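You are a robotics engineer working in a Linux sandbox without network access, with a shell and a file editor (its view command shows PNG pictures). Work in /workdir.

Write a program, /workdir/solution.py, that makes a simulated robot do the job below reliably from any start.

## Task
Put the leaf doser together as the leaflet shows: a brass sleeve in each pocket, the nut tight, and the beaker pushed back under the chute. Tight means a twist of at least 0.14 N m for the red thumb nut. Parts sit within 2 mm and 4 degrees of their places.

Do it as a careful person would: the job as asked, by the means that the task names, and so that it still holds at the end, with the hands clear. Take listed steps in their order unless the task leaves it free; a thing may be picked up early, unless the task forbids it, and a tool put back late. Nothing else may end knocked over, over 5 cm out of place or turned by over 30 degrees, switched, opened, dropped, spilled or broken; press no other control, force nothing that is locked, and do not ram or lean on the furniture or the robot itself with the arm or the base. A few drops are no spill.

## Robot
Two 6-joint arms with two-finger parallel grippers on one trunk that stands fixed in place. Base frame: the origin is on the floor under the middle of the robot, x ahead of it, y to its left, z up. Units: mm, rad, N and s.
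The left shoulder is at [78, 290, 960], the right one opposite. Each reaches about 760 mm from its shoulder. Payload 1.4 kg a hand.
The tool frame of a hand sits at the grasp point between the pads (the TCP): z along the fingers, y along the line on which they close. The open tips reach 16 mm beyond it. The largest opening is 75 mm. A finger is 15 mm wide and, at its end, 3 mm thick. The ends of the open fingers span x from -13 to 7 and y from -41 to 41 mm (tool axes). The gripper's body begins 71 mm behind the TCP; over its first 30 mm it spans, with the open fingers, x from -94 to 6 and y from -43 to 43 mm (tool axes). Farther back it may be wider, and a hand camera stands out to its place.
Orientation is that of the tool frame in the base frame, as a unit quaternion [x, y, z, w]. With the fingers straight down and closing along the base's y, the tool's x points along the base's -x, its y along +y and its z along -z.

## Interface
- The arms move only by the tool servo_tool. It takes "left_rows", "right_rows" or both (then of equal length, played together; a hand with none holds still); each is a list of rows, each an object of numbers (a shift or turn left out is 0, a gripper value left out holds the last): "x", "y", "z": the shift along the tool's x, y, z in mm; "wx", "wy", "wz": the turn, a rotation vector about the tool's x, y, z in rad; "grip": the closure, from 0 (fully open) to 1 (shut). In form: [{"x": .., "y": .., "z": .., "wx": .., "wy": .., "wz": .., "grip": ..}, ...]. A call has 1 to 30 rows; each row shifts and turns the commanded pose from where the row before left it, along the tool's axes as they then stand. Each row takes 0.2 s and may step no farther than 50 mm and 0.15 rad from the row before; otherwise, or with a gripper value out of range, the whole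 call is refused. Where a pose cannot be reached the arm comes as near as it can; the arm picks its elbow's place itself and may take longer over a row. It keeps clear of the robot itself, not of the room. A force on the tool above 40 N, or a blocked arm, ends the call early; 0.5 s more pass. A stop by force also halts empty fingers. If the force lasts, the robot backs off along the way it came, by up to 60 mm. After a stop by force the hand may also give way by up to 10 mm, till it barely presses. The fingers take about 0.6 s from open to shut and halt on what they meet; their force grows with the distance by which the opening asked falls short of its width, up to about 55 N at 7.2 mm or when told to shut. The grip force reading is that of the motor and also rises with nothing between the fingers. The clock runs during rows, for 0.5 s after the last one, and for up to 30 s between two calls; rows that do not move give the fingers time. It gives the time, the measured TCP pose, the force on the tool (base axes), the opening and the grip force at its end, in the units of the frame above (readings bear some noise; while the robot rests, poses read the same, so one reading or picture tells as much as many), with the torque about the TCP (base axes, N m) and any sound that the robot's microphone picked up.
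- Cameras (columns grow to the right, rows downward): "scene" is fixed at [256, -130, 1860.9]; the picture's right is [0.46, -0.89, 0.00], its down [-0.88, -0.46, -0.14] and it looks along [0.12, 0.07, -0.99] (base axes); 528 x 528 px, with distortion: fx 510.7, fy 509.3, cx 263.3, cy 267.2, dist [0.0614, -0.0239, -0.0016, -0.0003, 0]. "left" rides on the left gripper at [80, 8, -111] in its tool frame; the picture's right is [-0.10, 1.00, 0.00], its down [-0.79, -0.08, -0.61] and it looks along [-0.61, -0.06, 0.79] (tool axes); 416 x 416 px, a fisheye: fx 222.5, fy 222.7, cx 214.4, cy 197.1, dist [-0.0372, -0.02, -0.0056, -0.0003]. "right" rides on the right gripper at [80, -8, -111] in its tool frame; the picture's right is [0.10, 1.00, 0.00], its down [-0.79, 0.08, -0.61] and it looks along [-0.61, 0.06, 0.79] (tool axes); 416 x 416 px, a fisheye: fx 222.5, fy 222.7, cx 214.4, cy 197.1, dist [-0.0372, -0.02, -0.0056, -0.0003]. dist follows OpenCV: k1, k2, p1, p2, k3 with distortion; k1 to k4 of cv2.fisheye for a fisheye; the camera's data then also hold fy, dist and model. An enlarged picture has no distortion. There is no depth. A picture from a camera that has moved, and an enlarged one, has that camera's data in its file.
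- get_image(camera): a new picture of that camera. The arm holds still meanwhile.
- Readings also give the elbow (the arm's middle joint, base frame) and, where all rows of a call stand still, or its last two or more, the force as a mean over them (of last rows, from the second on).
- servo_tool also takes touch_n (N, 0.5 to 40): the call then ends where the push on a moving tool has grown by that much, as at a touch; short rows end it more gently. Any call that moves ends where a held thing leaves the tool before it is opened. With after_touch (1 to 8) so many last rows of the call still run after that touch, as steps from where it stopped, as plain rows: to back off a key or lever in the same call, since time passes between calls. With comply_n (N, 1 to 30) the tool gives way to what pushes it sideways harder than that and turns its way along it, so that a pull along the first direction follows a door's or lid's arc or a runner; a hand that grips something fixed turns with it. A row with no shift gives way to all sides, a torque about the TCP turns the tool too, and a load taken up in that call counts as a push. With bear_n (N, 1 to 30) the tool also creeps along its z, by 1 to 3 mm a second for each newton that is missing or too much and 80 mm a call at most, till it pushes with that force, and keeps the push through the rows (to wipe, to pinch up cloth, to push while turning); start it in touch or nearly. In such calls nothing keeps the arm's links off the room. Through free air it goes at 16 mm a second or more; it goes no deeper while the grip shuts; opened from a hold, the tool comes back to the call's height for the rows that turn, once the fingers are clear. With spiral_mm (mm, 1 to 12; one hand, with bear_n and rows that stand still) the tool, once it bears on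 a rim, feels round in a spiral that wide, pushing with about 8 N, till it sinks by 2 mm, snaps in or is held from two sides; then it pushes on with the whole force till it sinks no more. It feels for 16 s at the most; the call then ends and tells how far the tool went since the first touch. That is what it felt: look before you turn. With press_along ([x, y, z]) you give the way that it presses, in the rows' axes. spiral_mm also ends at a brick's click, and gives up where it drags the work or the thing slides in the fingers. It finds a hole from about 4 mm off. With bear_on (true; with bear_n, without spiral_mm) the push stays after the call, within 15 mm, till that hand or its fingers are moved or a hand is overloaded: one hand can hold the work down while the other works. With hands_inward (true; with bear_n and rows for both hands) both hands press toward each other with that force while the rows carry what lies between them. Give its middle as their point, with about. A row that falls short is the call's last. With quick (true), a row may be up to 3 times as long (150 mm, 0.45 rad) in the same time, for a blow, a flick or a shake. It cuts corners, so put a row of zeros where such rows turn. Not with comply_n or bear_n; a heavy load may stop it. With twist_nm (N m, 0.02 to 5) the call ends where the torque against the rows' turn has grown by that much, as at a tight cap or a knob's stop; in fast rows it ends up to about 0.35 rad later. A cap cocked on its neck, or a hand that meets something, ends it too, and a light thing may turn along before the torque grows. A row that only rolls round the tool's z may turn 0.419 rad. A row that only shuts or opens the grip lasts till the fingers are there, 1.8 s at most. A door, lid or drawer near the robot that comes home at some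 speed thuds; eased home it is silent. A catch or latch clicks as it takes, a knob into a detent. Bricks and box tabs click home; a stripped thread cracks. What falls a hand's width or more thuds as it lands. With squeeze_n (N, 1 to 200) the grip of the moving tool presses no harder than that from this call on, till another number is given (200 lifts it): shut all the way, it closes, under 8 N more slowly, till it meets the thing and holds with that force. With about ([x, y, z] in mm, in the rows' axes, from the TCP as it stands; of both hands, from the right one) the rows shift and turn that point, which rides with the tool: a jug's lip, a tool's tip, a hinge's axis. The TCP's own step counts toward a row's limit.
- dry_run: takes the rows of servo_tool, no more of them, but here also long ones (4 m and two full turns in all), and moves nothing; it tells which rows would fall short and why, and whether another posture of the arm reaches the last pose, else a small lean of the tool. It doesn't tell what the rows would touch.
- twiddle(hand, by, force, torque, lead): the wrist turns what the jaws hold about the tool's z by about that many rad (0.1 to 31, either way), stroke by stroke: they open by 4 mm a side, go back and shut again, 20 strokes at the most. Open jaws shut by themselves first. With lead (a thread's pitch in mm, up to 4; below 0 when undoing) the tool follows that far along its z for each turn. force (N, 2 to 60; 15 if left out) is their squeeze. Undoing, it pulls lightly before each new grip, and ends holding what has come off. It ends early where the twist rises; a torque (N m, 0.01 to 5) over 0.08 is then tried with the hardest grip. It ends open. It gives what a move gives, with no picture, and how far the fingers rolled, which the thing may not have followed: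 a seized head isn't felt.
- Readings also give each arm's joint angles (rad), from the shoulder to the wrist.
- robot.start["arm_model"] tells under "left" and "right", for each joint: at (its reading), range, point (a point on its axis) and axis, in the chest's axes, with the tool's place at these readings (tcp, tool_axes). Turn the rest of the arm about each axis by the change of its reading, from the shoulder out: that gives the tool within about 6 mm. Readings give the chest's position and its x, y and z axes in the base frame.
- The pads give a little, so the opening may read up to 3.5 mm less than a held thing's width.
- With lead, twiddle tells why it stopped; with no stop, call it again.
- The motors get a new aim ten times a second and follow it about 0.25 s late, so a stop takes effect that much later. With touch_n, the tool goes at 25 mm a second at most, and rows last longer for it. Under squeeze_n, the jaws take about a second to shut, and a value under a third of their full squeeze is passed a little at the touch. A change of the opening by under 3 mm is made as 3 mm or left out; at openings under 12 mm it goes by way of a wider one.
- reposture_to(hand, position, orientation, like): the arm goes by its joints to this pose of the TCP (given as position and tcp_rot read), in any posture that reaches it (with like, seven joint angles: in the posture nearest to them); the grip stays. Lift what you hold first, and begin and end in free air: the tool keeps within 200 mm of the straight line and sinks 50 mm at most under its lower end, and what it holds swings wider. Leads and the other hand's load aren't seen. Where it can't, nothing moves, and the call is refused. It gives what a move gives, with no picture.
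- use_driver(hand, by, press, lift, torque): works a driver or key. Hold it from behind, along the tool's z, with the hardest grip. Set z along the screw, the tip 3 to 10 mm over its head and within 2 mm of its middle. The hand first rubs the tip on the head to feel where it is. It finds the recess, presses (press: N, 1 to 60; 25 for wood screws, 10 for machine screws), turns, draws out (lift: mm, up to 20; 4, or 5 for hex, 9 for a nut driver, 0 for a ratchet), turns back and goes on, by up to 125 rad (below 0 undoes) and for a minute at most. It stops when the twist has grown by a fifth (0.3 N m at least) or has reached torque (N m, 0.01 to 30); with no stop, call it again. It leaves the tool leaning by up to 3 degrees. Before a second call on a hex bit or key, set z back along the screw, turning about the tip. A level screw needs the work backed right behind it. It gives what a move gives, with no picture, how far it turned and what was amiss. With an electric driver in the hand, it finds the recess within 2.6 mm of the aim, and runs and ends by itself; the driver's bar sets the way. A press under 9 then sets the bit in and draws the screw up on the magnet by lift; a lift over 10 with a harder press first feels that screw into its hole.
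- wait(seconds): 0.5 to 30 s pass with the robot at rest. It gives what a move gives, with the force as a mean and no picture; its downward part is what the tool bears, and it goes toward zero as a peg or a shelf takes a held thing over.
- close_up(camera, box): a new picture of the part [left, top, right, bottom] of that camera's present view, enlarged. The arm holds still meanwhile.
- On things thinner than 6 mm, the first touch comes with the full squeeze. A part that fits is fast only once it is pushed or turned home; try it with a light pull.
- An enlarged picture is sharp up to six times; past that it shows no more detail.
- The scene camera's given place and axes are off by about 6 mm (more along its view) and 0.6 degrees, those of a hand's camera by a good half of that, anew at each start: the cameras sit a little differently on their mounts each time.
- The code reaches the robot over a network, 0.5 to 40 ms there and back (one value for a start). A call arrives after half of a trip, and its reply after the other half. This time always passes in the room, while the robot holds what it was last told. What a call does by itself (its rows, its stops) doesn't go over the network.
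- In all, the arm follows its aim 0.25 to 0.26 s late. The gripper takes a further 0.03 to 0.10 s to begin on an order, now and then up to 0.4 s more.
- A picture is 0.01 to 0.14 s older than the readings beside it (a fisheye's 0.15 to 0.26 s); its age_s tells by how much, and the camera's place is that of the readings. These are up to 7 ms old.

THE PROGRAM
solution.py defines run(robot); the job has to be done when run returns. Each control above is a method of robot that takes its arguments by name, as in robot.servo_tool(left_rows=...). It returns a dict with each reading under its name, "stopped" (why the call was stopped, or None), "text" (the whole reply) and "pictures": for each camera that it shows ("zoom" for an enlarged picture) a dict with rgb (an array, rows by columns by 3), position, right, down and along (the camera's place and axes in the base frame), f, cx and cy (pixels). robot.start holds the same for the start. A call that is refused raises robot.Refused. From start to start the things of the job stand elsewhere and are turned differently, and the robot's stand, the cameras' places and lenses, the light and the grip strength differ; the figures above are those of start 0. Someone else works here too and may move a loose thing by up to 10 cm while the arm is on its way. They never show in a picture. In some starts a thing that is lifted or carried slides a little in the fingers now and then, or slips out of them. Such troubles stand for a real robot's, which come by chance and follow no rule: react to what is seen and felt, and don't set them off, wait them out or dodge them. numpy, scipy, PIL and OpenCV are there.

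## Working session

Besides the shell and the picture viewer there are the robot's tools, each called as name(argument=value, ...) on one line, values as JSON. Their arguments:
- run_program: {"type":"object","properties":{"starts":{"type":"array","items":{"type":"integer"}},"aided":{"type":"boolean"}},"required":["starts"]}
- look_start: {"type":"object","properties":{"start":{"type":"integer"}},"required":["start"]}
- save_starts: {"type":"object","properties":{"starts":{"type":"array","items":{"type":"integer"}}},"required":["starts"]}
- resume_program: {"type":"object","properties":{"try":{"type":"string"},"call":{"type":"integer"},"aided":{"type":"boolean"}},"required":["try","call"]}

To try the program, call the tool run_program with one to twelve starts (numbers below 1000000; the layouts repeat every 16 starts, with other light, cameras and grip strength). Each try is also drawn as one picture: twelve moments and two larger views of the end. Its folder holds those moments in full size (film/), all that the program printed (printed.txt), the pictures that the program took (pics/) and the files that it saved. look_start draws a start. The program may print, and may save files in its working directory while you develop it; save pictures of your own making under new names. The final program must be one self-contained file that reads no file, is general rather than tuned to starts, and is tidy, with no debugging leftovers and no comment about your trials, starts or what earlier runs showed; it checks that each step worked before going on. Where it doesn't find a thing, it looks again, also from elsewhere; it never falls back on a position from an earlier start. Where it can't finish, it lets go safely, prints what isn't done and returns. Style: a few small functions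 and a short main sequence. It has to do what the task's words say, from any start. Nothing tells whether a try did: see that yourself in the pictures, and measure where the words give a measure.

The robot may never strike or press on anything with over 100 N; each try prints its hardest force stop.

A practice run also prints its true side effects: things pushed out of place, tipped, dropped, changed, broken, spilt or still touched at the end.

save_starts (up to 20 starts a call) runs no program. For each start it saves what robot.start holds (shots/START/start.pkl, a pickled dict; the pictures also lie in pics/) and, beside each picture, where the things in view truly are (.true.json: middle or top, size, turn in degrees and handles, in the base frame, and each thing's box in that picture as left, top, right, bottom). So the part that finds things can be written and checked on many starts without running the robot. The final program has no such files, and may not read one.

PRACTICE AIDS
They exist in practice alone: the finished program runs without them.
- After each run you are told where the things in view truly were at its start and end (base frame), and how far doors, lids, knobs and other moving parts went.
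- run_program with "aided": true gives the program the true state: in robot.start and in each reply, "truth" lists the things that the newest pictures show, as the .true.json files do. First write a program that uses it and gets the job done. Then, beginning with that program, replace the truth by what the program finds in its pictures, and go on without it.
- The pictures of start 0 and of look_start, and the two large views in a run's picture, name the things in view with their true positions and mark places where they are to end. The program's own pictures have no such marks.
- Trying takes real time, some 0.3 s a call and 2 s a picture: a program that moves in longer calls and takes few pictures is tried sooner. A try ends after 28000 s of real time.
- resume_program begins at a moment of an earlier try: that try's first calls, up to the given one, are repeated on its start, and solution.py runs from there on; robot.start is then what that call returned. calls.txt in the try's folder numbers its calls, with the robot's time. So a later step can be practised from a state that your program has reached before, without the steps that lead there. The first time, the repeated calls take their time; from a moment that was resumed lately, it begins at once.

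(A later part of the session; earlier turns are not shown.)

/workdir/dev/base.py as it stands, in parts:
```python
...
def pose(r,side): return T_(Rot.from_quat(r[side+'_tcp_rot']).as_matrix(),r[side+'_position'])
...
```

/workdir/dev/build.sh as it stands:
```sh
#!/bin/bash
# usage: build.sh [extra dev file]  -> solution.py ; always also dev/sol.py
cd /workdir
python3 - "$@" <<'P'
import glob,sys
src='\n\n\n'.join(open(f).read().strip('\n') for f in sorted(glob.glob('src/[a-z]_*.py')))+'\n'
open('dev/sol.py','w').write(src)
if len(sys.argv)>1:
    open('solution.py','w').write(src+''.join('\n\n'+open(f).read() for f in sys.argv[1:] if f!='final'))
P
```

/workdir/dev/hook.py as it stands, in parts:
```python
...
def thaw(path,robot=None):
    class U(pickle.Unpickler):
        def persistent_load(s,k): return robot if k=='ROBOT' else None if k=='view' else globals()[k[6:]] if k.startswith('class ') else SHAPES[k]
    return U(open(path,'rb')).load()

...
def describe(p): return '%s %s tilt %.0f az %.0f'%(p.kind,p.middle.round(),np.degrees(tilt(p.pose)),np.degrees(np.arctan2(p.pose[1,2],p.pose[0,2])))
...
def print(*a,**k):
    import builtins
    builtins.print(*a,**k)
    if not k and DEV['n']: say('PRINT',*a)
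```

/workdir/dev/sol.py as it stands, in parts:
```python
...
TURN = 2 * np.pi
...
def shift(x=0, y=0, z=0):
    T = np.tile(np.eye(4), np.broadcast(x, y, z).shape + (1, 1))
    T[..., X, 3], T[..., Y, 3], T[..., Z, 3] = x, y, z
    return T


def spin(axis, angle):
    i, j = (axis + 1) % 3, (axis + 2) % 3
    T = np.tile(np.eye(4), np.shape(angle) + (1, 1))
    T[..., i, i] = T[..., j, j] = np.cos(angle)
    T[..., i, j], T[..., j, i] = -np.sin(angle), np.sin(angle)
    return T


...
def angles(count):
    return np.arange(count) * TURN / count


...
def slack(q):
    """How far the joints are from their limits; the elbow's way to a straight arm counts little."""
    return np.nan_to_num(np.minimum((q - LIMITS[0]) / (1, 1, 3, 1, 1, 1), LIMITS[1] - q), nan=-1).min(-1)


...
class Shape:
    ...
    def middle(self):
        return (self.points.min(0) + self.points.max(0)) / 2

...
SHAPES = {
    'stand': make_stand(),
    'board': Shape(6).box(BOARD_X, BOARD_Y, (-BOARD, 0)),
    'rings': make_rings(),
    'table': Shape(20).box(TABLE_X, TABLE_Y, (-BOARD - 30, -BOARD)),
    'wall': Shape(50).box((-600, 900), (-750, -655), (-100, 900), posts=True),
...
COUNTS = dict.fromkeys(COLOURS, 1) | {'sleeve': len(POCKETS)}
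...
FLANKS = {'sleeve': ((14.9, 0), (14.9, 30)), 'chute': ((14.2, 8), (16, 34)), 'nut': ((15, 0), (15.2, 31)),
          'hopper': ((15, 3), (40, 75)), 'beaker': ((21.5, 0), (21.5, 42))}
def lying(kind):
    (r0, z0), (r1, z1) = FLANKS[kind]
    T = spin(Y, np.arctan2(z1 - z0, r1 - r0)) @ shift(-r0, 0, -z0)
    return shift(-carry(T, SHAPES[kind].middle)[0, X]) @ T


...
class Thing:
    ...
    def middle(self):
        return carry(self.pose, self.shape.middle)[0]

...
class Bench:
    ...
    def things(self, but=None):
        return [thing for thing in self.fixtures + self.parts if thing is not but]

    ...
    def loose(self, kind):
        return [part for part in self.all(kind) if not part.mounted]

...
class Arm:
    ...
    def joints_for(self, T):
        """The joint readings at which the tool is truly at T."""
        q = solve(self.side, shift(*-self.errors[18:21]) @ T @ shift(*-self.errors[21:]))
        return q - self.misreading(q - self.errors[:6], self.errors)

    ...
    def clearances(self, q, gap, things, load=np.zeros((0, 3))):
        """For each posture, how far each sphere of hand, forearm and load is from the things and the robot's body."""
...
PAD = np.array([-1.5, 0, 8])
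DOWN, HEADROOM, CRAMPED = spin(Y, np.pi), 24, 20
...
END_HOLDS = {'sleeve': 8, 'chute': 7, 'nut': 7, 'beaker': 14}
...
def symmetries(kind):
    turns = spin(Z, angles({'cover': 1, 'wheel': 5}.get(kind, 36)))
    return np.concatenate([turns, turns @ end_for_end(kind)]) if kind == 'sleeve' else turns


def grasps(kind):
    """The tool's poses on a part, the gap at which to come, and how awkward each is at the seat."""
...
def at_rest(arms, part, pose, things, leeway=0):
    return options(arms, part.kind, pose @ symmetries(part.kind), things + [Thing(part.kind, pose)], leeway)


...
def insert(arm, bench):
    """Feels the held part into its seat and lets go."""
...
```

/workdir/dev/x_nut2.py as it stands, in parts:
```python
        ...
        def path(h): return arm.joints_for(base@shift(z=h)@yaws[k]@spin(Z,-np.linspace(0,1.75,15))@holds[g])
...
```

run_program(starts=[122,115,117,119,113,121,123,116])

```text
start 122: the program ran to its end; ended at 1810 s after 633 calls; force stops 0; side effects: none; picture: runs/035_start122/film.png
truly, at the start (base frame, mm): copper chute middle [500.0, 113.0, 759.0], turned 172.0 degrees; dosing wheel middle [691.0, 175.0, 761.0], turned -51.0 degrees; brass dosing sleeve middle [511.0, 174.0, 755.0], turned 148.0 degrees; brass dosing sleeve middle [542.0, 224.0, 755.0], turned -7.0 degrees; brass dosing sleeve middle [618.0, 346.0, 745.0], turned 142.0 degrees; brass dosing sleeve middle [525.0, 356.0, 745.0], turned 64.0 degrees; brass dosing sleeve middle [549.0, 275.0, 755.0], turned -94.0 degrees; wheel cover middle [647.0, -231.0, 754.0], turned -98.0 degrees; steel hopper middle [665.0, -350.0, 797.0], turned -90.0 degrees; hopper lid middle [511.0, -403.0, 754.0], turned 68.0 degrees; catch beaker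 middle [521.0, -260.0, 761.0], turned -90.0 degrees; red thumb nut middle [764.0, -360.0, 745.0], turned -82.0 degrees
truly, at the end (base frame, mm): copper chute middle [579.0, -60.0, 832.0], turned 172.0 degrees; dosing wheel middle [619.0, -59.0, 873.0], turned -91.0 degrees; brass dosing sleeve middle [587.0, -36.0, 867.0], turned 143.0 degrees; brass dosing sleeve middle [659.0, -60.0, 867.0], turned 152.0 degrees; brass dosing sleeve middle [632.0, -21.0, 867.0], turned 46.0 degrees; wheel cover middle [631.0, -59.0, 896.0], turned -91.0 degrees; steel hopper middle [658.0, -60.0, 952.0], turned -2.0 degrees; hopper lid middle [657.0, -60.0, 1017.0], turned 119.0 degrees; catch beaker middle [579.0, -60.0, 775.0], turned -76.0 degrees; red thumb nut middle [618.0, -59.0, 911.0], turned -126.0 degrees
out of reach
out of reach
out of reach
DONE

start 115: the program ran to its end; ended at 1280 s after 493 calls; force stops 0; side effects: none; picture: runs/035_start115/film.png
truly, at the start (base frame, mm): copper chute middle [452.0, 105.0, 759.0], turned 38.0 degrees; dosing wheel middle [692.0, 158.0, 760.0], turned 177.0 degrees; brass dosing sleeve middle [480.0, 190.0, 755.0], turned -90.0 degrees; brass dosing sleeve middle [576.0, 241.0, 755.0], turned 114.0 degrees; brass dosing sleeve middle [476.0, 366.0, 745.0], turned 134.0 degrees; brass dosing sleeve middle [648.0, 366.0, 745.0], turned 178.0 degrees; brass dosing sleeve middle [578.0, 321.0, 755.0], turned 13.0 degrees; wheel cover middle [650.0, -201.0, 754.0], turned -130.0 degrees; steel hopper middle [595.0, -369.0, 797.0], turned 60.0 degrees; hopper lid middle [458.0, -332.0, 754.0], turned 26.0 degrees; catch beaker middle [471.0, -210.0, 761.0], turned -90.0 degrees; red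 thumb nut middle [512.0, -153.0, 756.0], turned 18.0 degrees
truly, at the end (base frame, mm): copper chute middle [528.0, -10.0, 832.0], turned 58.0 degrees; dosing wheel middle [568.0, -9.0, 873.0], turned 126.0 degrees; brass dosing sleeve middle [537.0, 13.0, 867.0], turned -95.0 degrees; brass dosing sleeve middle [609.0, -9.0, 867.0], turned 95.0 degrees; brass dosing sleeve middle [581.0, -48.0, 867.0], turned 147.0 degrees; brass dosing sleeve middle [581.0, 29.0, 867.0], turned 15.0 degrees; wheel cover middle [581.0, -9.0, 896.0], turned -91.0 degrees; steel hopper middle [609.0, -9.0, 952.0], turned 111.0 degrees; hopper lid middle [609.0, -8.0, 1017.0], turned 96.0 degrees; catch beaker middle [529.0, -10.0, 775.0], turned -133.0 degrees; red thumb nut middle [568.0, -10.0, 911.0], turned -2.0 degrees
DONE

start 117: the program ran to its end; ended at 1320 s after 500 calls; force stops 0; side effects: none; picture: runs/035_start117/film.png
truly, at the start (base frame, mm): copper chute middle [490.0, 75.0, 759.0], turned -90.0 degrees; dosing wheel middle [600.0, 140.0, 761.0], turned -90.0 degrees; brass dosing sleeve middle [412.0, 76.0, 744.0], turned -93.0 degrees; brass dosing sleeve middle [461.0, 206.0, 755.0], turned 67.0 degrees; brass dosing sleeve middle [512.0, 248.0, 755.0], turned 111.0 degrees; brass dosing sleeve middle [571.0, 321.0, 745.0], turned 37.0 degrees; brass dosing sleeve middle [721.0, 270.0, 744.0], turned -84.0 degrees; wheel cover middle [597.0, -231.0, 754.0], turned -98.0 degrees; steel hopper middle [633.0, -399.0, 797.0], turned -5.0 degrees; hopper lid middle [478.0, -424.0, 753.0], turned 120.0 degrees; catch beaker middle [434.0, -286.0, 758.0], turned 27.0 degrees; red thumb nut middle [475.0, -185.0, 756.0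], turned -90.0 degrees
truly, at the end (base frame, mm): copper chute middle [528.0, -59.0, 832.0], turned -77.0 degrees; dosing wheel middle [568.0, -59.0, 873.0], turned -163.0 degrees; brass dosing sleeve middle [580.0, -98.0, 867.0], turned 92.0 degrees; brass dosing sleeve middle [537.0, -35.0, 867.0], turned 79.0 degrees; brass dosing sleeve middle [535.0, -82.0, 867.0], turned 10.0 degrees; brass dosing sleeve middle [608.0, -61.0, 867.0], turned 143.0 degrees; wheel cover middle [580.0, -59.0, 896.0], turned -91.0 degrees; steel hopper middle [606.0, -60.0, 952.0], turned 34.0 degrees; hopper lid middle [606.0, -60.0, 1017.0], turned 166.0 degrees; catch beaker middle [528.0, -60.0, 775.0], turned 110.0 degrees; red thumb nut middle [567.0, -60.0, 911.0], turned -71.0 degrees
DONE

start 119: the program ran to its end; ended at 1255 s after 478 calls; force stops 0; side effects: none; picture: runs/035_start119/film.png
truly, at the start (base frame, mm): copper chute middle [350.0, 50.0, 744.0], turned 82.0 degrees; dosing wheel middle [550.0, 140.0, 761.0], turned -90.0 degrees; brass dosing sleeve middle [355.0, 161.0, 745.0], turned 86.0 degrees; brass dosing sleeve middle [431.0, 339.0, 745.0], turned -62.0 degrees; brass dosing sleeve middle [445.0, 221.0, 755.0], turned -135.0 degrees; brass dosing sleeve middle [522.0, 277.0, 755.0], turned -38.0 degrees; brass dosing sleeve middle [629.0, 241.0, 755.0], turned 156.0 degrees; wheel cover middle [595.0, -227.0, 754.0], turned 176.0 degrees; steel hopper middle [616.0, -377.0, 797.0], turned -61.0 degrees; hopper lid middle [410.0, -380.0, 754.0], turned -111.0 degrees; catch beaker middle [407.0, -276.0, 761.0], turned -31.0 degrees; red thumb nut middle [351.0, -154.0, 745.0], turned 86.0 degrees;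 doser stand middle [505.0, -60.0, 824.0], turned -90.0 degrees; doser board middle [515.0, -60.0, 745.0], turned -90.0 degrees
truly, at the end (base frame, mm): copper chute middle [477.0, -60.0, 832.0], turned -5.0 degrees; dosing wheel middle [517.0, -59.0, 873.0], turned -90.0 degrees; brass dosing sleeve middle [557.0, -60.0, 867.0], turned -77.0 degrees; brass dosing sleeve middle [485.0, -36.0, 867.0], turned -149.0 degrees; wheel cover middle [530.0, -59.0, 896.0], turned -91.0 degrees; steel hopper middle [557.0, -58.0, 952.0], turned -15.0 degrees; hopper lid middle [557.0, -58.0, 1017.0], turned -110.0 degrees; catch beaker middle [478.0, -60.0, 775.0], turned 36.0 degrees; red thumb nut middle [517.0, -60.0, 911.0], turned -119.0 degrees
DONE

start 113: the program ran to its end; ended at 1216 s after 467 calls; force stops 0; side effects: none; picture: runs/035_start113/film.png
truly, at the start (base frame, mm): copper chute middle [390.0, 175.0, 759.0], turned -90.0 degrees; dosing wheel middle [526.0, 259.0, 761.0], turned 164.0 degrees; brass dosing sleeve middle [311.0, 253.0, 744.0], turned -95.0 degrees; brass dosing sleeve middle [442.0, 446.0, 745.0], turned 89.0 degrees; brass dosing sleeve middle [569.0, 419.0, 745.0], turned -107.0 degrees; brass dosing sleeve middle [445.0, 382.0, 755.0], turned -27.0 degrees; brass dosing sleeve middle [504.0, 433.0, 745.0], turned 152.0 degrees; wheel cover middle [497.0, -132.0, 754.0], turned -98.0 degrees; steel hopper middle [478.0, -370.0, 765.0], turned 109.0 degrees; hopper lid middle [382.0, -326.0, 753.0], turned 100.0 degrees; catch beaker middle [330.0, -176.0, 757.0], turned 128.0 degrees; red thumb nut middle [375.0, -85.0, 756.0], turned -90.0 degrees; doser stand middle [454.0, 40.0, 824.0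], turned -90.0 degrees; doser board middle [465.0, 40.0, 745.0], turned -90.0 degrees
truly, at the end (base frame, mm): copper chute middle [428.0, 40.0, 832.0], turned -61.0 degrees; dosing wheel middle [468.0, 41.0, 873.0], turned 126.0 degrees; brass dosing sleeve middle [480.0, 2.0, 867.0], turned -118.0 degrees; brass dosing sleeve middle [435.0, 64.0, 867.0], turned 63.0 degrees; brass dosing sleeve middle [481.0, 78.0, 867.0], turned -96.0 degrees; brass dosing sleeve middle [435.0, 17.0, 867.0], turned 78.0 degrees; wheel cover middle [480.0, 41.0, 896.0], turned -91.0 degrees; steel hopper middle [507.0, 41.0, 952.0], turned -172.0 degrees; hopper lid middle [507.0, 42.0, 1017.0], turned -171.0 degrees; catch beaker middle [428.0, 41.0, 775.0], turned 61.0 degrees; red thumb nut middle [467.0, 40.0, 911.0], turned -71.0 degrees
the wheel is not in the fingers
DONE

start 121: the program ran to its end; ended at 1230 s after 471 calls; force stops 0; side effects: none; picture: runs/035_start121/film.png
truly, at the start (base frame, mm): copper chute middle [356.0, 135.0, 744.0], turned -89.0 degrees; dosing wheel middle [616.0, 136.0, 761.0], turned 132.0 degrees; brass dosing sleeve middle [457.0, 146.0, 755.0], turned 141.0 degrees; brass dosing sleeve middle [577.0, 261.0, 755.0], turned -89.0 degrees; brass dosing sleeve middle [416.0, 296.0, 755.0], turned 164.0 degrees; brass dosing sleeve middle [542.0, 340.0, 744.0], turned 4.0 degrees; brass dosing sleeve middle [486.0, 322.0, 745.0], turned 63.0 degrees; wheel cover middle [547.0, -232.0, 754.0], turned -98.0 degrees; steel hopper middle [550.0, -383.0, 797.0], turned 14.0 degrees; hopper lid middle [441.0, -403.0, 754.0], turned -169.0 degrees; catch beaker middle [421.0, -260.0, 761.0], turned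 -90.0 degrees; red thumb nut middle [425.0, -185.0, 756.0], turned -90.0 degrees; doser stand middle [505.0, -60.0, 824.0], turned -90.0 degrees; doser board middle [515.0, -60.0, 745.0], turned -90.0 degrees
truly, at the end (base frame, mm): copper chute middle [478.0, -59.0, 832.0], turned 78.0 degrees; dosing wheel middle [518.0, -59.0, 873.0], turned 125.0 degrees; brass dosing sleeve middle [486.0, -36.0, 867.0], turned 145.0 degrees; brass dosing sleeve middle [529.0, -97.0, 867.0], turned 164.0 degrees; brass dosing sleeve middle [558.0, -60.0, 867.0], turned -76.0 degrees; wheel cover middle [530.0, -59.0, 896.0], turned -91.0 degrees; steel hopper middle [558.0, -59.0, 952.0], turned 52.0 degrees; hopper lid middle [558.0, -59.0, 1017.0], turned -90.0 degrees; catch beaker middle [478.0, -61.0, 775.0], turned -116.0 degrees; red thumb nut middle [517.0, -60.0, 911.0], turned -139.0 degrees
DONE

start 123: the program ran to its end; ended at 1463 s after 538 calls; force stops 0; side effects: none; picture: runs/035_start123/film.png
truly, at the start (base frame, mm): copper chute middle [403.0, 160.0, 759.0], turned 18.0 degrees; dosing wheel middle [577.0, 225.0, 761.0], turned 70.0 degrees; brass dosing sleeve middle [430.0, 240.0, 755.0], turned -90.0 degrees; brass dosing sleeve middle [470.0, 293.0, 755.0], turned -87.0 degrees; brass dosing sleeve middle [454.0, 433.0, 744.0], turned 175.0 degrees; brass dosing sleeve middle [664.0, 416.0, 745.0], turned 124.0 degrees; brass dosing sleeve middle [508.0, 354.0, 755.0], turned 19.0 degrees; wheel cover middle [568.0, -131.0, 754.0], turned -8.0 degrees; steel hopper middle [689.0, -297.0, 762.0], turned -102.0 degrees; hopper lid middle [385.0, -254.0, 752.0], turned -116.0 degrees; catch beaker middle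 [421.0, -160.0, 761.0], turned -90.0 degrees; red thumb nut middle [524.0, -260.0, 756.0], turned 49.0 degrees; doser stand middle [505.0, 40.0, 824.0], turned -90.0 degrees; doser board middle [515.0, 40.0, 745.0], turned -90.0 degrees
truly, at the end (base frame, mm): copper chute middle [478.0, 40.0, 832.0], turned 57.0 degrees; dosing wheel middle [517.0, 40.0, 873.0], turned 54.0 degrees; brass dosing sleeve middle [485.0, 63.0, 867.0], turned -93.0 degrees; brass dosing sleeve middle [485.0, 17.0, 867.0], turned -105.0 degrees; brass dosing sleeve middle [557.0, 40.0, 867.0], turned -165.0 degrees; brass dosing sleeve middle [530.0, 3.0, 867.0], turned 141.0 degrees; brass dosing sleeve middle [530.0, 78.0, 867.0], turned -27.0 degrees; wheel cover middle [530.0, 41.0, 896.0], turned -91.0 degrees; steel hopper middle [556.0, 40.0, 952.0], turned -31.0 degrees; hopper lid middle [557.0, 41.0, 1017.0], turned -94.0 degrees; catch beaker middle [478.0, 40.0, 775.0], turned -137.0 degrees; red thumb nut middle [517.0, 40.0, 911.0], turned 51.0 degrees
DONE

start 116: the program crashed; ended at 603 s after 258 calls; force stops 0; side effects: none; picture: runs/035_start116/film.png
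truly, at the start (base frame, mm): copper chute middle [410.0, 254.0, 759.0], turned -33.0 degrees; dosing wheel middle [550.0, 240.0, 761.0], turned -90.0 degrees; brass dosing sleeve middle [356.0, 310.0, 744.0], turned -81.0 degrees; brass dosing sleeve middle [555.0, 426.0, 745.0], turned -146.0 degrees; brass dosing sleeve middle [628.0, 333.0, 755.0], turned -137.0 degrees; brass dosing sleeve middle [668.0, 410.0, 744.0], turned 118.0 degrees; brass dosing sleeve middle [426.0, 385.0, 755.0], turned 114.0 degrees; wheel cover middle [547.0, -132.0, 754.0], turned -98.0 degrees; steel hopper middle [574.0, -291.0, 797.0], turned -149.0 degrees; hopper lid middle [399.0, -328.0, 753.0], turned -28.0 degrees; catch beaker middle [404.0, -190.0, 761.0], turned -118.0 degrees; red thumb nut middle [416.0, -102.0, 756.0], turned 97.0 degrees; doser stand middle [505.0, 40.0, 824.0], turned -90.0 degrees; doser board middle [515.0, 40.0, 745.0], turned -90.0 degrees
truly, at the end (base frame, mm): copper chute middle [477.0, 39.0, 832.0], turned -9.0 degrees; dosing wheel middle [517.0, 39.0, 873.0], turned -90.0 degrees; brass dosing sleeve middle [557.0, 40.0, 867.0], turned -166.0 degrees; brass dosing sleeve middle [485.0, 16.0, 867.0], turned 151.0 degrees; brass dosing sleeve middle [530.0, 77.0, 867.0], turned -172.0 degrees; brass dosing sleeve middle [724.0, 496.0, 745.0], turned -155.0 degrees; brass dosing sleeve middle [486.0, 64.0, 867.0], turned 40.0 degrees; wheel cover middle [547.0, -132.0, 754.0], turned -98.0 degrees; steel hopper middle [574.0, -291.0, 797.0], turned -149.0 degrees; hopper lid middle [399.0, -329.0, 752.0], turned -28.0 degrees; catch beaker middle [404.0, -190.0, 761.0], turned -118.0 degrees; red thumb nut middle [416.0, -102.0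, 756.0], turned 97.0 degrees; leaf doser leaflet middle [827.0, 101.0, 863.0], turned -70.0 degrees; doser stand middle [505.0, 40.0, 824.0], turned -90.0 degrees; doser board middle [515.0, 40.0, 745.0], turned -90.0 degrees
the sleeve is not where it was
no way to grip the sleeve
no way to grip the sleeve
no way to grip the sleeve
no way to grip the sleeve
no way to grip the sleeve
no way to grip the sleeve
no way to grip the sleeve
no way to grip the sleeve
no way to grip the sleeve
Traceback (most recent call last):
  File "solution.py", line 1752, in run
    persist(cell,action)
    ~~~~~~~^^^^^^^^^^^^^
  File "solution.py", line 1614, in persist
    raise Hopeless('that went wrong too often')
<run_path>.Hopeless: that went wrong too often
```

```bash
cd /workdir/runs; grep -v ' fit \| app ' 035_start116/log.txt | tail -42 | cut -c1-200 | grep -v 'PRINT no way' | head -24; ls 035_start116/state* | tr '\n' ' '; echo; grep -B6 -A2 'PRINT out of' 035_start122/log.txt | cut -c1-150 | grep -v ' fit ' | head -30; grep -B7 -A3 'PRINT the wheel' 035_start113/log.txt | cut -c1-150
```

```text
117 LOOK [ 0.2  0.5 19.8]
120 END sleeve True
120 ===== put the sleeve in place 5 81
122 update 3s sleeve [617. 337. 756.] tilt 1 az -93 -> sleeve [616. 334. 755.] tilt 2 az -154 0.58 missing []
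122 plan sleeve left pitch 40 gap 51.8 stage False 2s
130 taken 28.3 [ 1.  -0.1  1.3 -0.2 -0.2  0.3]
134 HIGH [ 0.9  0.9 40.4]
136 LOOK [-0.7  0.  36.1]
138 LOOK [ 0.2 -0.3 22. ]
142 END sleeve True
142 ===== put the sleeve in place 6 91
144 update 2s sleeve [345. 312. 743.] tilt 89 az 9 -> sleeve [345. 314. 744.] tilt 90 az 9 0.67 missing []
144 plan sleeve left pitch 60 gap 51.8 stage False 1s
152 taken 28.2 [-2.6  0.  -1.   0.2 -0.1 -0. ]
156 HIGH [-3.4  0.3 35.3]
158 LOOK [-1.   0.1 33.8]
160 LOOK [-0.4  0.2 20.1]
163 END sleeve True
163 ===== put the sleeve in place 7 98
165 update 2s sleeve [656. 414. 744.] tilt 90 az 29 -> sleeve [655. 415. 744.] tilt 90 az 29 0.52 missing []
165 plan sleeve left pitch 50 gap 51.8 stage sleeve [383. 452. 745.] tilt 90 az 135 14s
167 PRINT the sleeve is not where it was
170 update 1s sleeve [655. 415. 744.] tilt 90 az -151 -> sleeve [716. 502. 744.] tilt 90 az 118 0.45 missing []
173 update 1s sleeve [716. 502. 744.] tilt 90 az 118 -> sleeve [716. 498. 744.] tilt 90 az 116 0.50 missing []
035_start116/state0.pkl 035_start116/state100.pkl 035_start116/state120.pkl 035_start116/state142.pkl 035_start116/state163.pkl 035_start116/state38.pkl 035_start116/state59.pkl 035_start116/state80.pkl 
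473   app [-0.2 -1.7 -4.4] q [ 0.3  7.4 -1.   0.7 -6.8 -2.3] F [-2.8, -2.3, 1.9]
474   app [-0.6 -0.5 -2.2] q [ 1.   4.5  1.6 -7.  -3.1 -2.2] F [-2.3, -2.2, 1.6]
475   app [-0.4 -0.2 -1.9] q [-1.   0.5  3.6  0.   5.9  1.8] F [-3.6, -3.0, 1.4]
478 taken 3.4 [ 0.7 -0.   0.5 -0.6  4.1  1. ]
479 PRINT out of reach
482   app [-2.  -0.4 -6.7] q [ -1.1   8.1  -2.1  11.3  -2.8 -10.6] F [-2.4, 0.3, 0.1]
483   app [-1.2 -1.1  0.3] q [ -1.1   2.    4.2 -13.1  -4.8  -3.6] F [-1.4, 0.3, -0.2]
--
496 taken 3.6 [ 0.2 -0.9  1.1 -0.9  3.2  0.8]
498   app [-0.5 -0.4 -9.2] q [-0.   7.1 11.4  0.3 -1.6  3.1] F [0.1, 1.0, 1.6]
500 HIGH [-0.5 -6.7 14.9]
500 PRINT out of reach
503   app [ 0.2  0.3 -4.2] q [  1.4   6.   -7.   12.2  -2.2 -11.8] F [-2.6, 0.0, 0.7]
504   app [ 1.2 -1.1  2.4] q [ -2.6   2.6  -3.  -12.9   4.8   0.2] F [-2.3, 0.5, 0.1]
--
509 plan hopper right pitch 60 gap 40 stage False 1s
512   app [-0.7 -0.4 -2.7] q [-0.   3.6 -3.3  7.8 -3.8 -3.5] F [-0.9, 1.3, 1.2]
513   app [ 1.1 -0.3 -0.5] q [  0.3   8.3  -4.4 -12.   -0.5   3.1] F [-2.0, 0.4, 1.3]
516 taken 3.9 [ 1.  -1.   2.3 -0.3  4.7 -0.4]
518 PRINT out of reach
521   app [-2.7 -0.2 -6.5] q [-0.7  9.2  2.8  0.7 -4.5 -6.8] F [-1.8, 1.3, -0.1]
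522   app [ 2.3 -0.9  3.4] q [ -0.7   3.5  -5.4 -17.    2.5  -4.8] F [-1.3, 0.2, 1.0]
 56 ===== put the wheel in place 2 102
 58 update 5s wheel [533. 277. 762.] tilt 0 az -122 -> wheel [530. 277. 762.] tilt 1 az -116 0.63 missing []
 58 plan wheel left pitch 42 gap 46 stage False 1s
 60   fit l wheel 0.65 [ 0.1 -0.9 -2.2 -0.2  0.4  0. ] sd [5.5 5.  2.8 0.5 0.6 6.9] -> [0.4 0.2 0.3 0.3 0.3 0.4]
 61   app [-0.4  1.2 -1.6] q [ 3.6  4.2 -1.7  2.  -3.3  1. ] F [-0.3, 0.0, 1.3]
 62   app [-1.2  0.3 -1.2] q [ 0.6  0.3  6.5 -6.7 -1.3  2. ] F [0.2, 1.0, 1.4]
 65   fit l held wheel 0.05 [ 1.8  0.6 -5.8 -0.2 -0.4 -0.6] sd [6.7 4.2 6.  3.8 6.  1.7] -> [1.1 0.9 1.5 1.  1.1 1. ]
 65 PRINT the wheel is not in the fingers
 69 update 3s wheel [530. 277. 761.] tilt 0 az 0 -> wheel [441. 281. 761.] tilt 0 az -144 0.69 missing []
 69 plan wheel left pitch 36 gap 46 stage False 1s
 71   fit l wheel 0.67 [ 2.4 -1.   1.   0.4  0.  -0.3] sd [5.9 5.2 2.8 0.6 0.7 6.9] -> [0.4 0.2 0.3 0.3 0.3 0.4]
```

```bash
cd /workdir; export OMP_NUM_THREADS=1; cat > dev/t_why.py <<'E'
import sys; a=sys.argv[1:]
exec(open('/workdir/dev/sol.py').read()); exec(open('/workdir/dev/hook.py').read())
cell,done=thaw('/workdir/runs/%s/state%s.pkl'%(a[0],a[1])); B=cell.bench; kind=a[2]; x,y,az=map(float,a[3:6])
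part=B.loose(kind)[0]; part.pose=shift(x,y,730)@spin(Z,np.radians(az))@lying(kind); arm=cell.arms[int(y<0)]; print(describe(part),B.pose[:3,3],'errors',arm.errors[:6]*1000,arm.errors[18:])
holds,gaps,awk=grasps(kind); S=symmetries(kind); tools=((part.pose@S)[:,None]@holds).reshape(-1,4,4); G=np.tile(gaps,len(S))
q0=arm.joints_for(tools); q1=arm.joints_for(shift(z=42)@tools); sl=np.minimum(slack(q0),slack(q1)); things=B.things(part)+[Thing(kind,part.pose)]
rows=[]
for k in np.flatnonzero(sl>-.02):
    R=[(arm.clearances(q0[k][None],G[k:k+1],[t])[0]+.2*arm.radii) for t in things]; j=np.argmin([r.min() for r in R]); i=R[j].argmin()
    rows.append((min(sl[k]*100-3,R[j].min()),'hold %d sym %d slack %.3f q %s room %.1f %s sphere %s z-axis %s'%(k%len(holds),k//len(holds),sl[k],q0[k].round(2).tolist(),R[j].min(),things[j].kind,arm.hand[min(i,len(arm.hand)-1),:4].round(),tools[k][:3,2].round(2).tolist())))
for r in sorted(rows,reverse=True)[:8]: print(r[1])
E
python3 dev/t_why.py 035_start116 163 sleeve 716 498 116; grep -v ' fit \| app ' runs/035_start116/log.txt | tail -22 | grep update | cut -c1-150
```

```text
sleeve [716. 498. 745.] tilt 90 az 116 [508.1  42.7 740. ] errors [ -9.   12.6 -19.1 -15.   44.4 -20.5] [-18.8  -1.6   1.5  -0.8  -0.5  -0. ]
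hold 30 sym 39 slack 0.162 q [0.26, 1.35, 0.89, -0.12, 0.13, -0.08] room -11.1 table sphere [  89.    8. -123.   29.] z-axis [0.78, 0.38, -0.5]
hold 28 sym 3 slack 0.162 q [0.26, 1.35, 0.89, -0.12, 0.13, -0.08] room -11.1 table sphere [  89.    8. -123.   29.] z-axis [0.78, 0.38, -0.5]
hold 20 sym 31 slack 0.073 q [0.45, 1.53, 0.62, 0.13, -0.38, -1.56] room -11.2 table sphere [ 6.  3. 16.  1.] z-axis [0.8, 0.01, -0.6]
hold 2 sym 49 slack 0.071 q [0.42, 1.54, 0.61, 0.12, -0.36, -1.58] room -11.2 table sphere [ 6.  3. 16.  1.] z-axis [0.8, 0.01, -0.6]
hold 21 sym 31 slack 0.138 q [0.4, 1.42, 0.81, 0.04, -0.16, -1.59] room -12.2 table sphere [ 6.  3. 16.  1.] z-axis [0.75, 0.17, -0.63]
hold 3 sym 49 slack 0.133 q [0.37, 1.43, 0.8, 0.05, -0.15, -1.61] room -12.2 table sphere [ 6.  3. 16.  1.] z-axis [0.75, 0.17, -0.63]
hold 19 sym 30 slack 0.051 q [0.49, 1.64, 0.55, -0.08, -0.59, -1.54] room -12.6 table sphere [ 6.  3. 16.  1.] z-axis [0.89, -0.12, -0.43]
hold 1 sym 48 slack 0.054 q [0.46, 1.64, 0.56, -0.1, -0.56, -1.55] room -12.6 table sphere [ 6.  3. 16.  1.] z-axis [0.89, -0.12, -0.43]
170 update 1s sleeve [655. 415. 744.] tilt 90 az -151 -> sleeve [716. 502. 744.] tilt 90 az 118 0.45 missing []
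173 update 1s sleeve [716. 502. 744.] tilt 90 az 118 -> sleeve [716. 498. 744.] tilt 90 az 116 0.50 missing []
176 update 1s sleeve [716. 498. 744.] tilt 90 az 116 -> sleeve [716. 500. 744.] tilt 90 az 116 0.49 missing []
193 update 2s None ->  missing []
211 update 3s sleeve [716. 500. 744.] tilt 90 az 116 -> sleeve [720. 502. 744.] tilt 90 az 116 0.61 missing []
214 update 3s sleeve [720. 502. 744.] tilt 90 az 116 -> sleeve [720. 507. 744.] tilt 90 az 115 0.56 missing []
217 update 2s sleeve [720. 507. 744.] tilt 90 az 115 -> sleeve [721. 505. 744.] tilt 89 az 116 0.62 missing []
233 update 2s None ->  missing []
252 update 2s sleeve [721. 505. 744.] tilt 89 az 116 -> sleeve [716. 505. 744.] tilt 89 az 115 0.61 missing []
255 update 2s sleeve [716. 505. 744.] tilt 89 az 115 -> sleeve [713. 502. 744.] tilt 90 az 114 0.47 missing []
258 update 3s sleeve [713. 502. 744.] tilt 90 az 114 -> sleeve [711. 504. 744.] tilt 90 az 115 0.59 missing []
```

```bash
cd /workdir; export OMP_NUM_THREADS=1; cat > dev/t_env.py <<'E'
import sys; a=sys.argv[1:]
exec(open('/workdir/dev/sol.py').read()); exec(open('/workdir/dev/hook.py').read())
cell,done=thaw('/workdir/runs/035_start116/state163.pkl'); B=cell.bench; arm=cell.arms[0]; arm.errors[:]=0; things=[B.table]
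for kind in a or COUNTS:
    R=[shift(-SHAPES[kind].middle[X])]
    if kind=='cover': R=[spin(Z,t)@R[0] for t in angles(4)]
    if kind in FLANKS: R+=[spin(Z,t)@lying(kind) for t in angles(16)[:5 if kind=='sleeve' else 9]]
    out=[]
    for T in R:
        lo,hi=520,800
        while hi-lo>3:
            d=(lo+hi)/2; P=shift(60+d,300,730)@T
            if np.isfinite(at_rest([arm],Thing(kind,P),P,things,1.8)[0].min()): lo=d
            else: hi=d
        out.append(int(lo))
    print(kind,out,flush=True)
E
python3 dev/t_env.py
```

```text
lid [710]
wheel [725]
cover [679, 708, 736, 708]
nut [695, 723, 727, 710, 688, 699, 686, 679, 708, 708]
beaker [695, 644, 664, 675, 719, 734, 719, 703, 721, 708]
hopper [745, 723, 736, 721, 727, 721, 778, 797, 797, 797]
chute [725, 655, 660, 660, 692, 699, 681, 673, 699, 699]
sleeve [695, 703, 703, 677, 688, 701]
```

```bash
cd /workdir; export OMP_NUM_THREADS=1; python3 - <<'E'
import sys; sys.path.insert(0,'dev'); from ed import sub
sub('f',"""# Where a part is held:""","""ANY_PITCH = [*range(-130, 131, 10), 35, 55, 125, 145]
# Where a part is held:""")
for k in ('13, 29.8','27.5, 36','19, 30.4','24, 43'): sub('f',"(0, 0, %s, range(-130, 131, 10))"%k,"(0, 0, %s, ANY_PITCH)"%k)
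sub('f',"""    for side, up in product((1, -1), (0, 7)) if kind in END_HOLDS else ():
        half = SHAPES[kind].middle[Z]
        T = shift(z=half) @ spin(X, side * TURN / 4) @ shift(-up, 0, -END_HOLDS[kind]) @ shift(*-PAD)""",
"""    for side, (up, back, roll) in product((1, -1), ((0, 0, 0), (7, 0, 0), (7, 4, TURN / 72))) if kind in END_HOLDS else ():
        half = SHAPES[kind].middle[Z]
        T = shift(z=half) @ spin(Z, roll) @ spin(X, side * TURN / 4) @ shift(-up, 0, -END_HOLDS[kind] - back) @ shift(*-PAD)""")
sub('f',"""        costs[k] += np.exp(-slack(q) / 0.12) + CRAMPED * (slack(q) < 0.07) + 0.05 * q[:, 0] ** 2""",
"""        costs[k] += np.exp(-slack(q) / 0.12) + CRAMPED * (slack(q) < 0.07) + 0.05 * q[:, 0] ** 2 + 6 * (1 - q[:, 2]).clip(0)""")
E
dev/build.sh; python3 dev/t_env.py nut beaker chute sleeve
```

```text
nut [710, 723, 727, 710, 703, 716, 701, 679, 708, 708]
beaker [710, 697, 686, 675, 719, 734, 719, 703, 721, 708]
chute [725, 655, 660, 670, 708, 716, 697, 673, 699, 699]
sleeve [710, 703, 703, 677, 703, 716]
```

```bash
cd /workdir; ls; wc -l src/*.py; cat dev/build.sh
```

```text
dev
pics
runs
shots
show.py
solution.py
src
start0
  127 src/a_geometry.py
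  244 src/b_shapes.py
  181 src/c_vision.py
  233 src/d_world.py
  252 src/e_arm.py
  122 src/f_plan.py
  153 src/g_cell.py
  232 src/h_job.py
   85 src/i_main.py
 1629 total
#!/bin/bash
# usage: build.sh [extra dev file]  -> solution.py ; always also dev/sol.py
cd /workdir
python3 - "$@" <<'P'
import glob,sys
src='\n\n\n'.join(open(f).read().strip('\n') for f in sorted(glob.glob('src/[a-z]_*.py')))+'\n'
open('dev/sol.py','w').write(src)
if len(sys.argv)>1:
    open('solution.py','w').write(src+''.join('\n\n'+open(f).read() for f in sys.argv[1:] if f!='final'))
P
```

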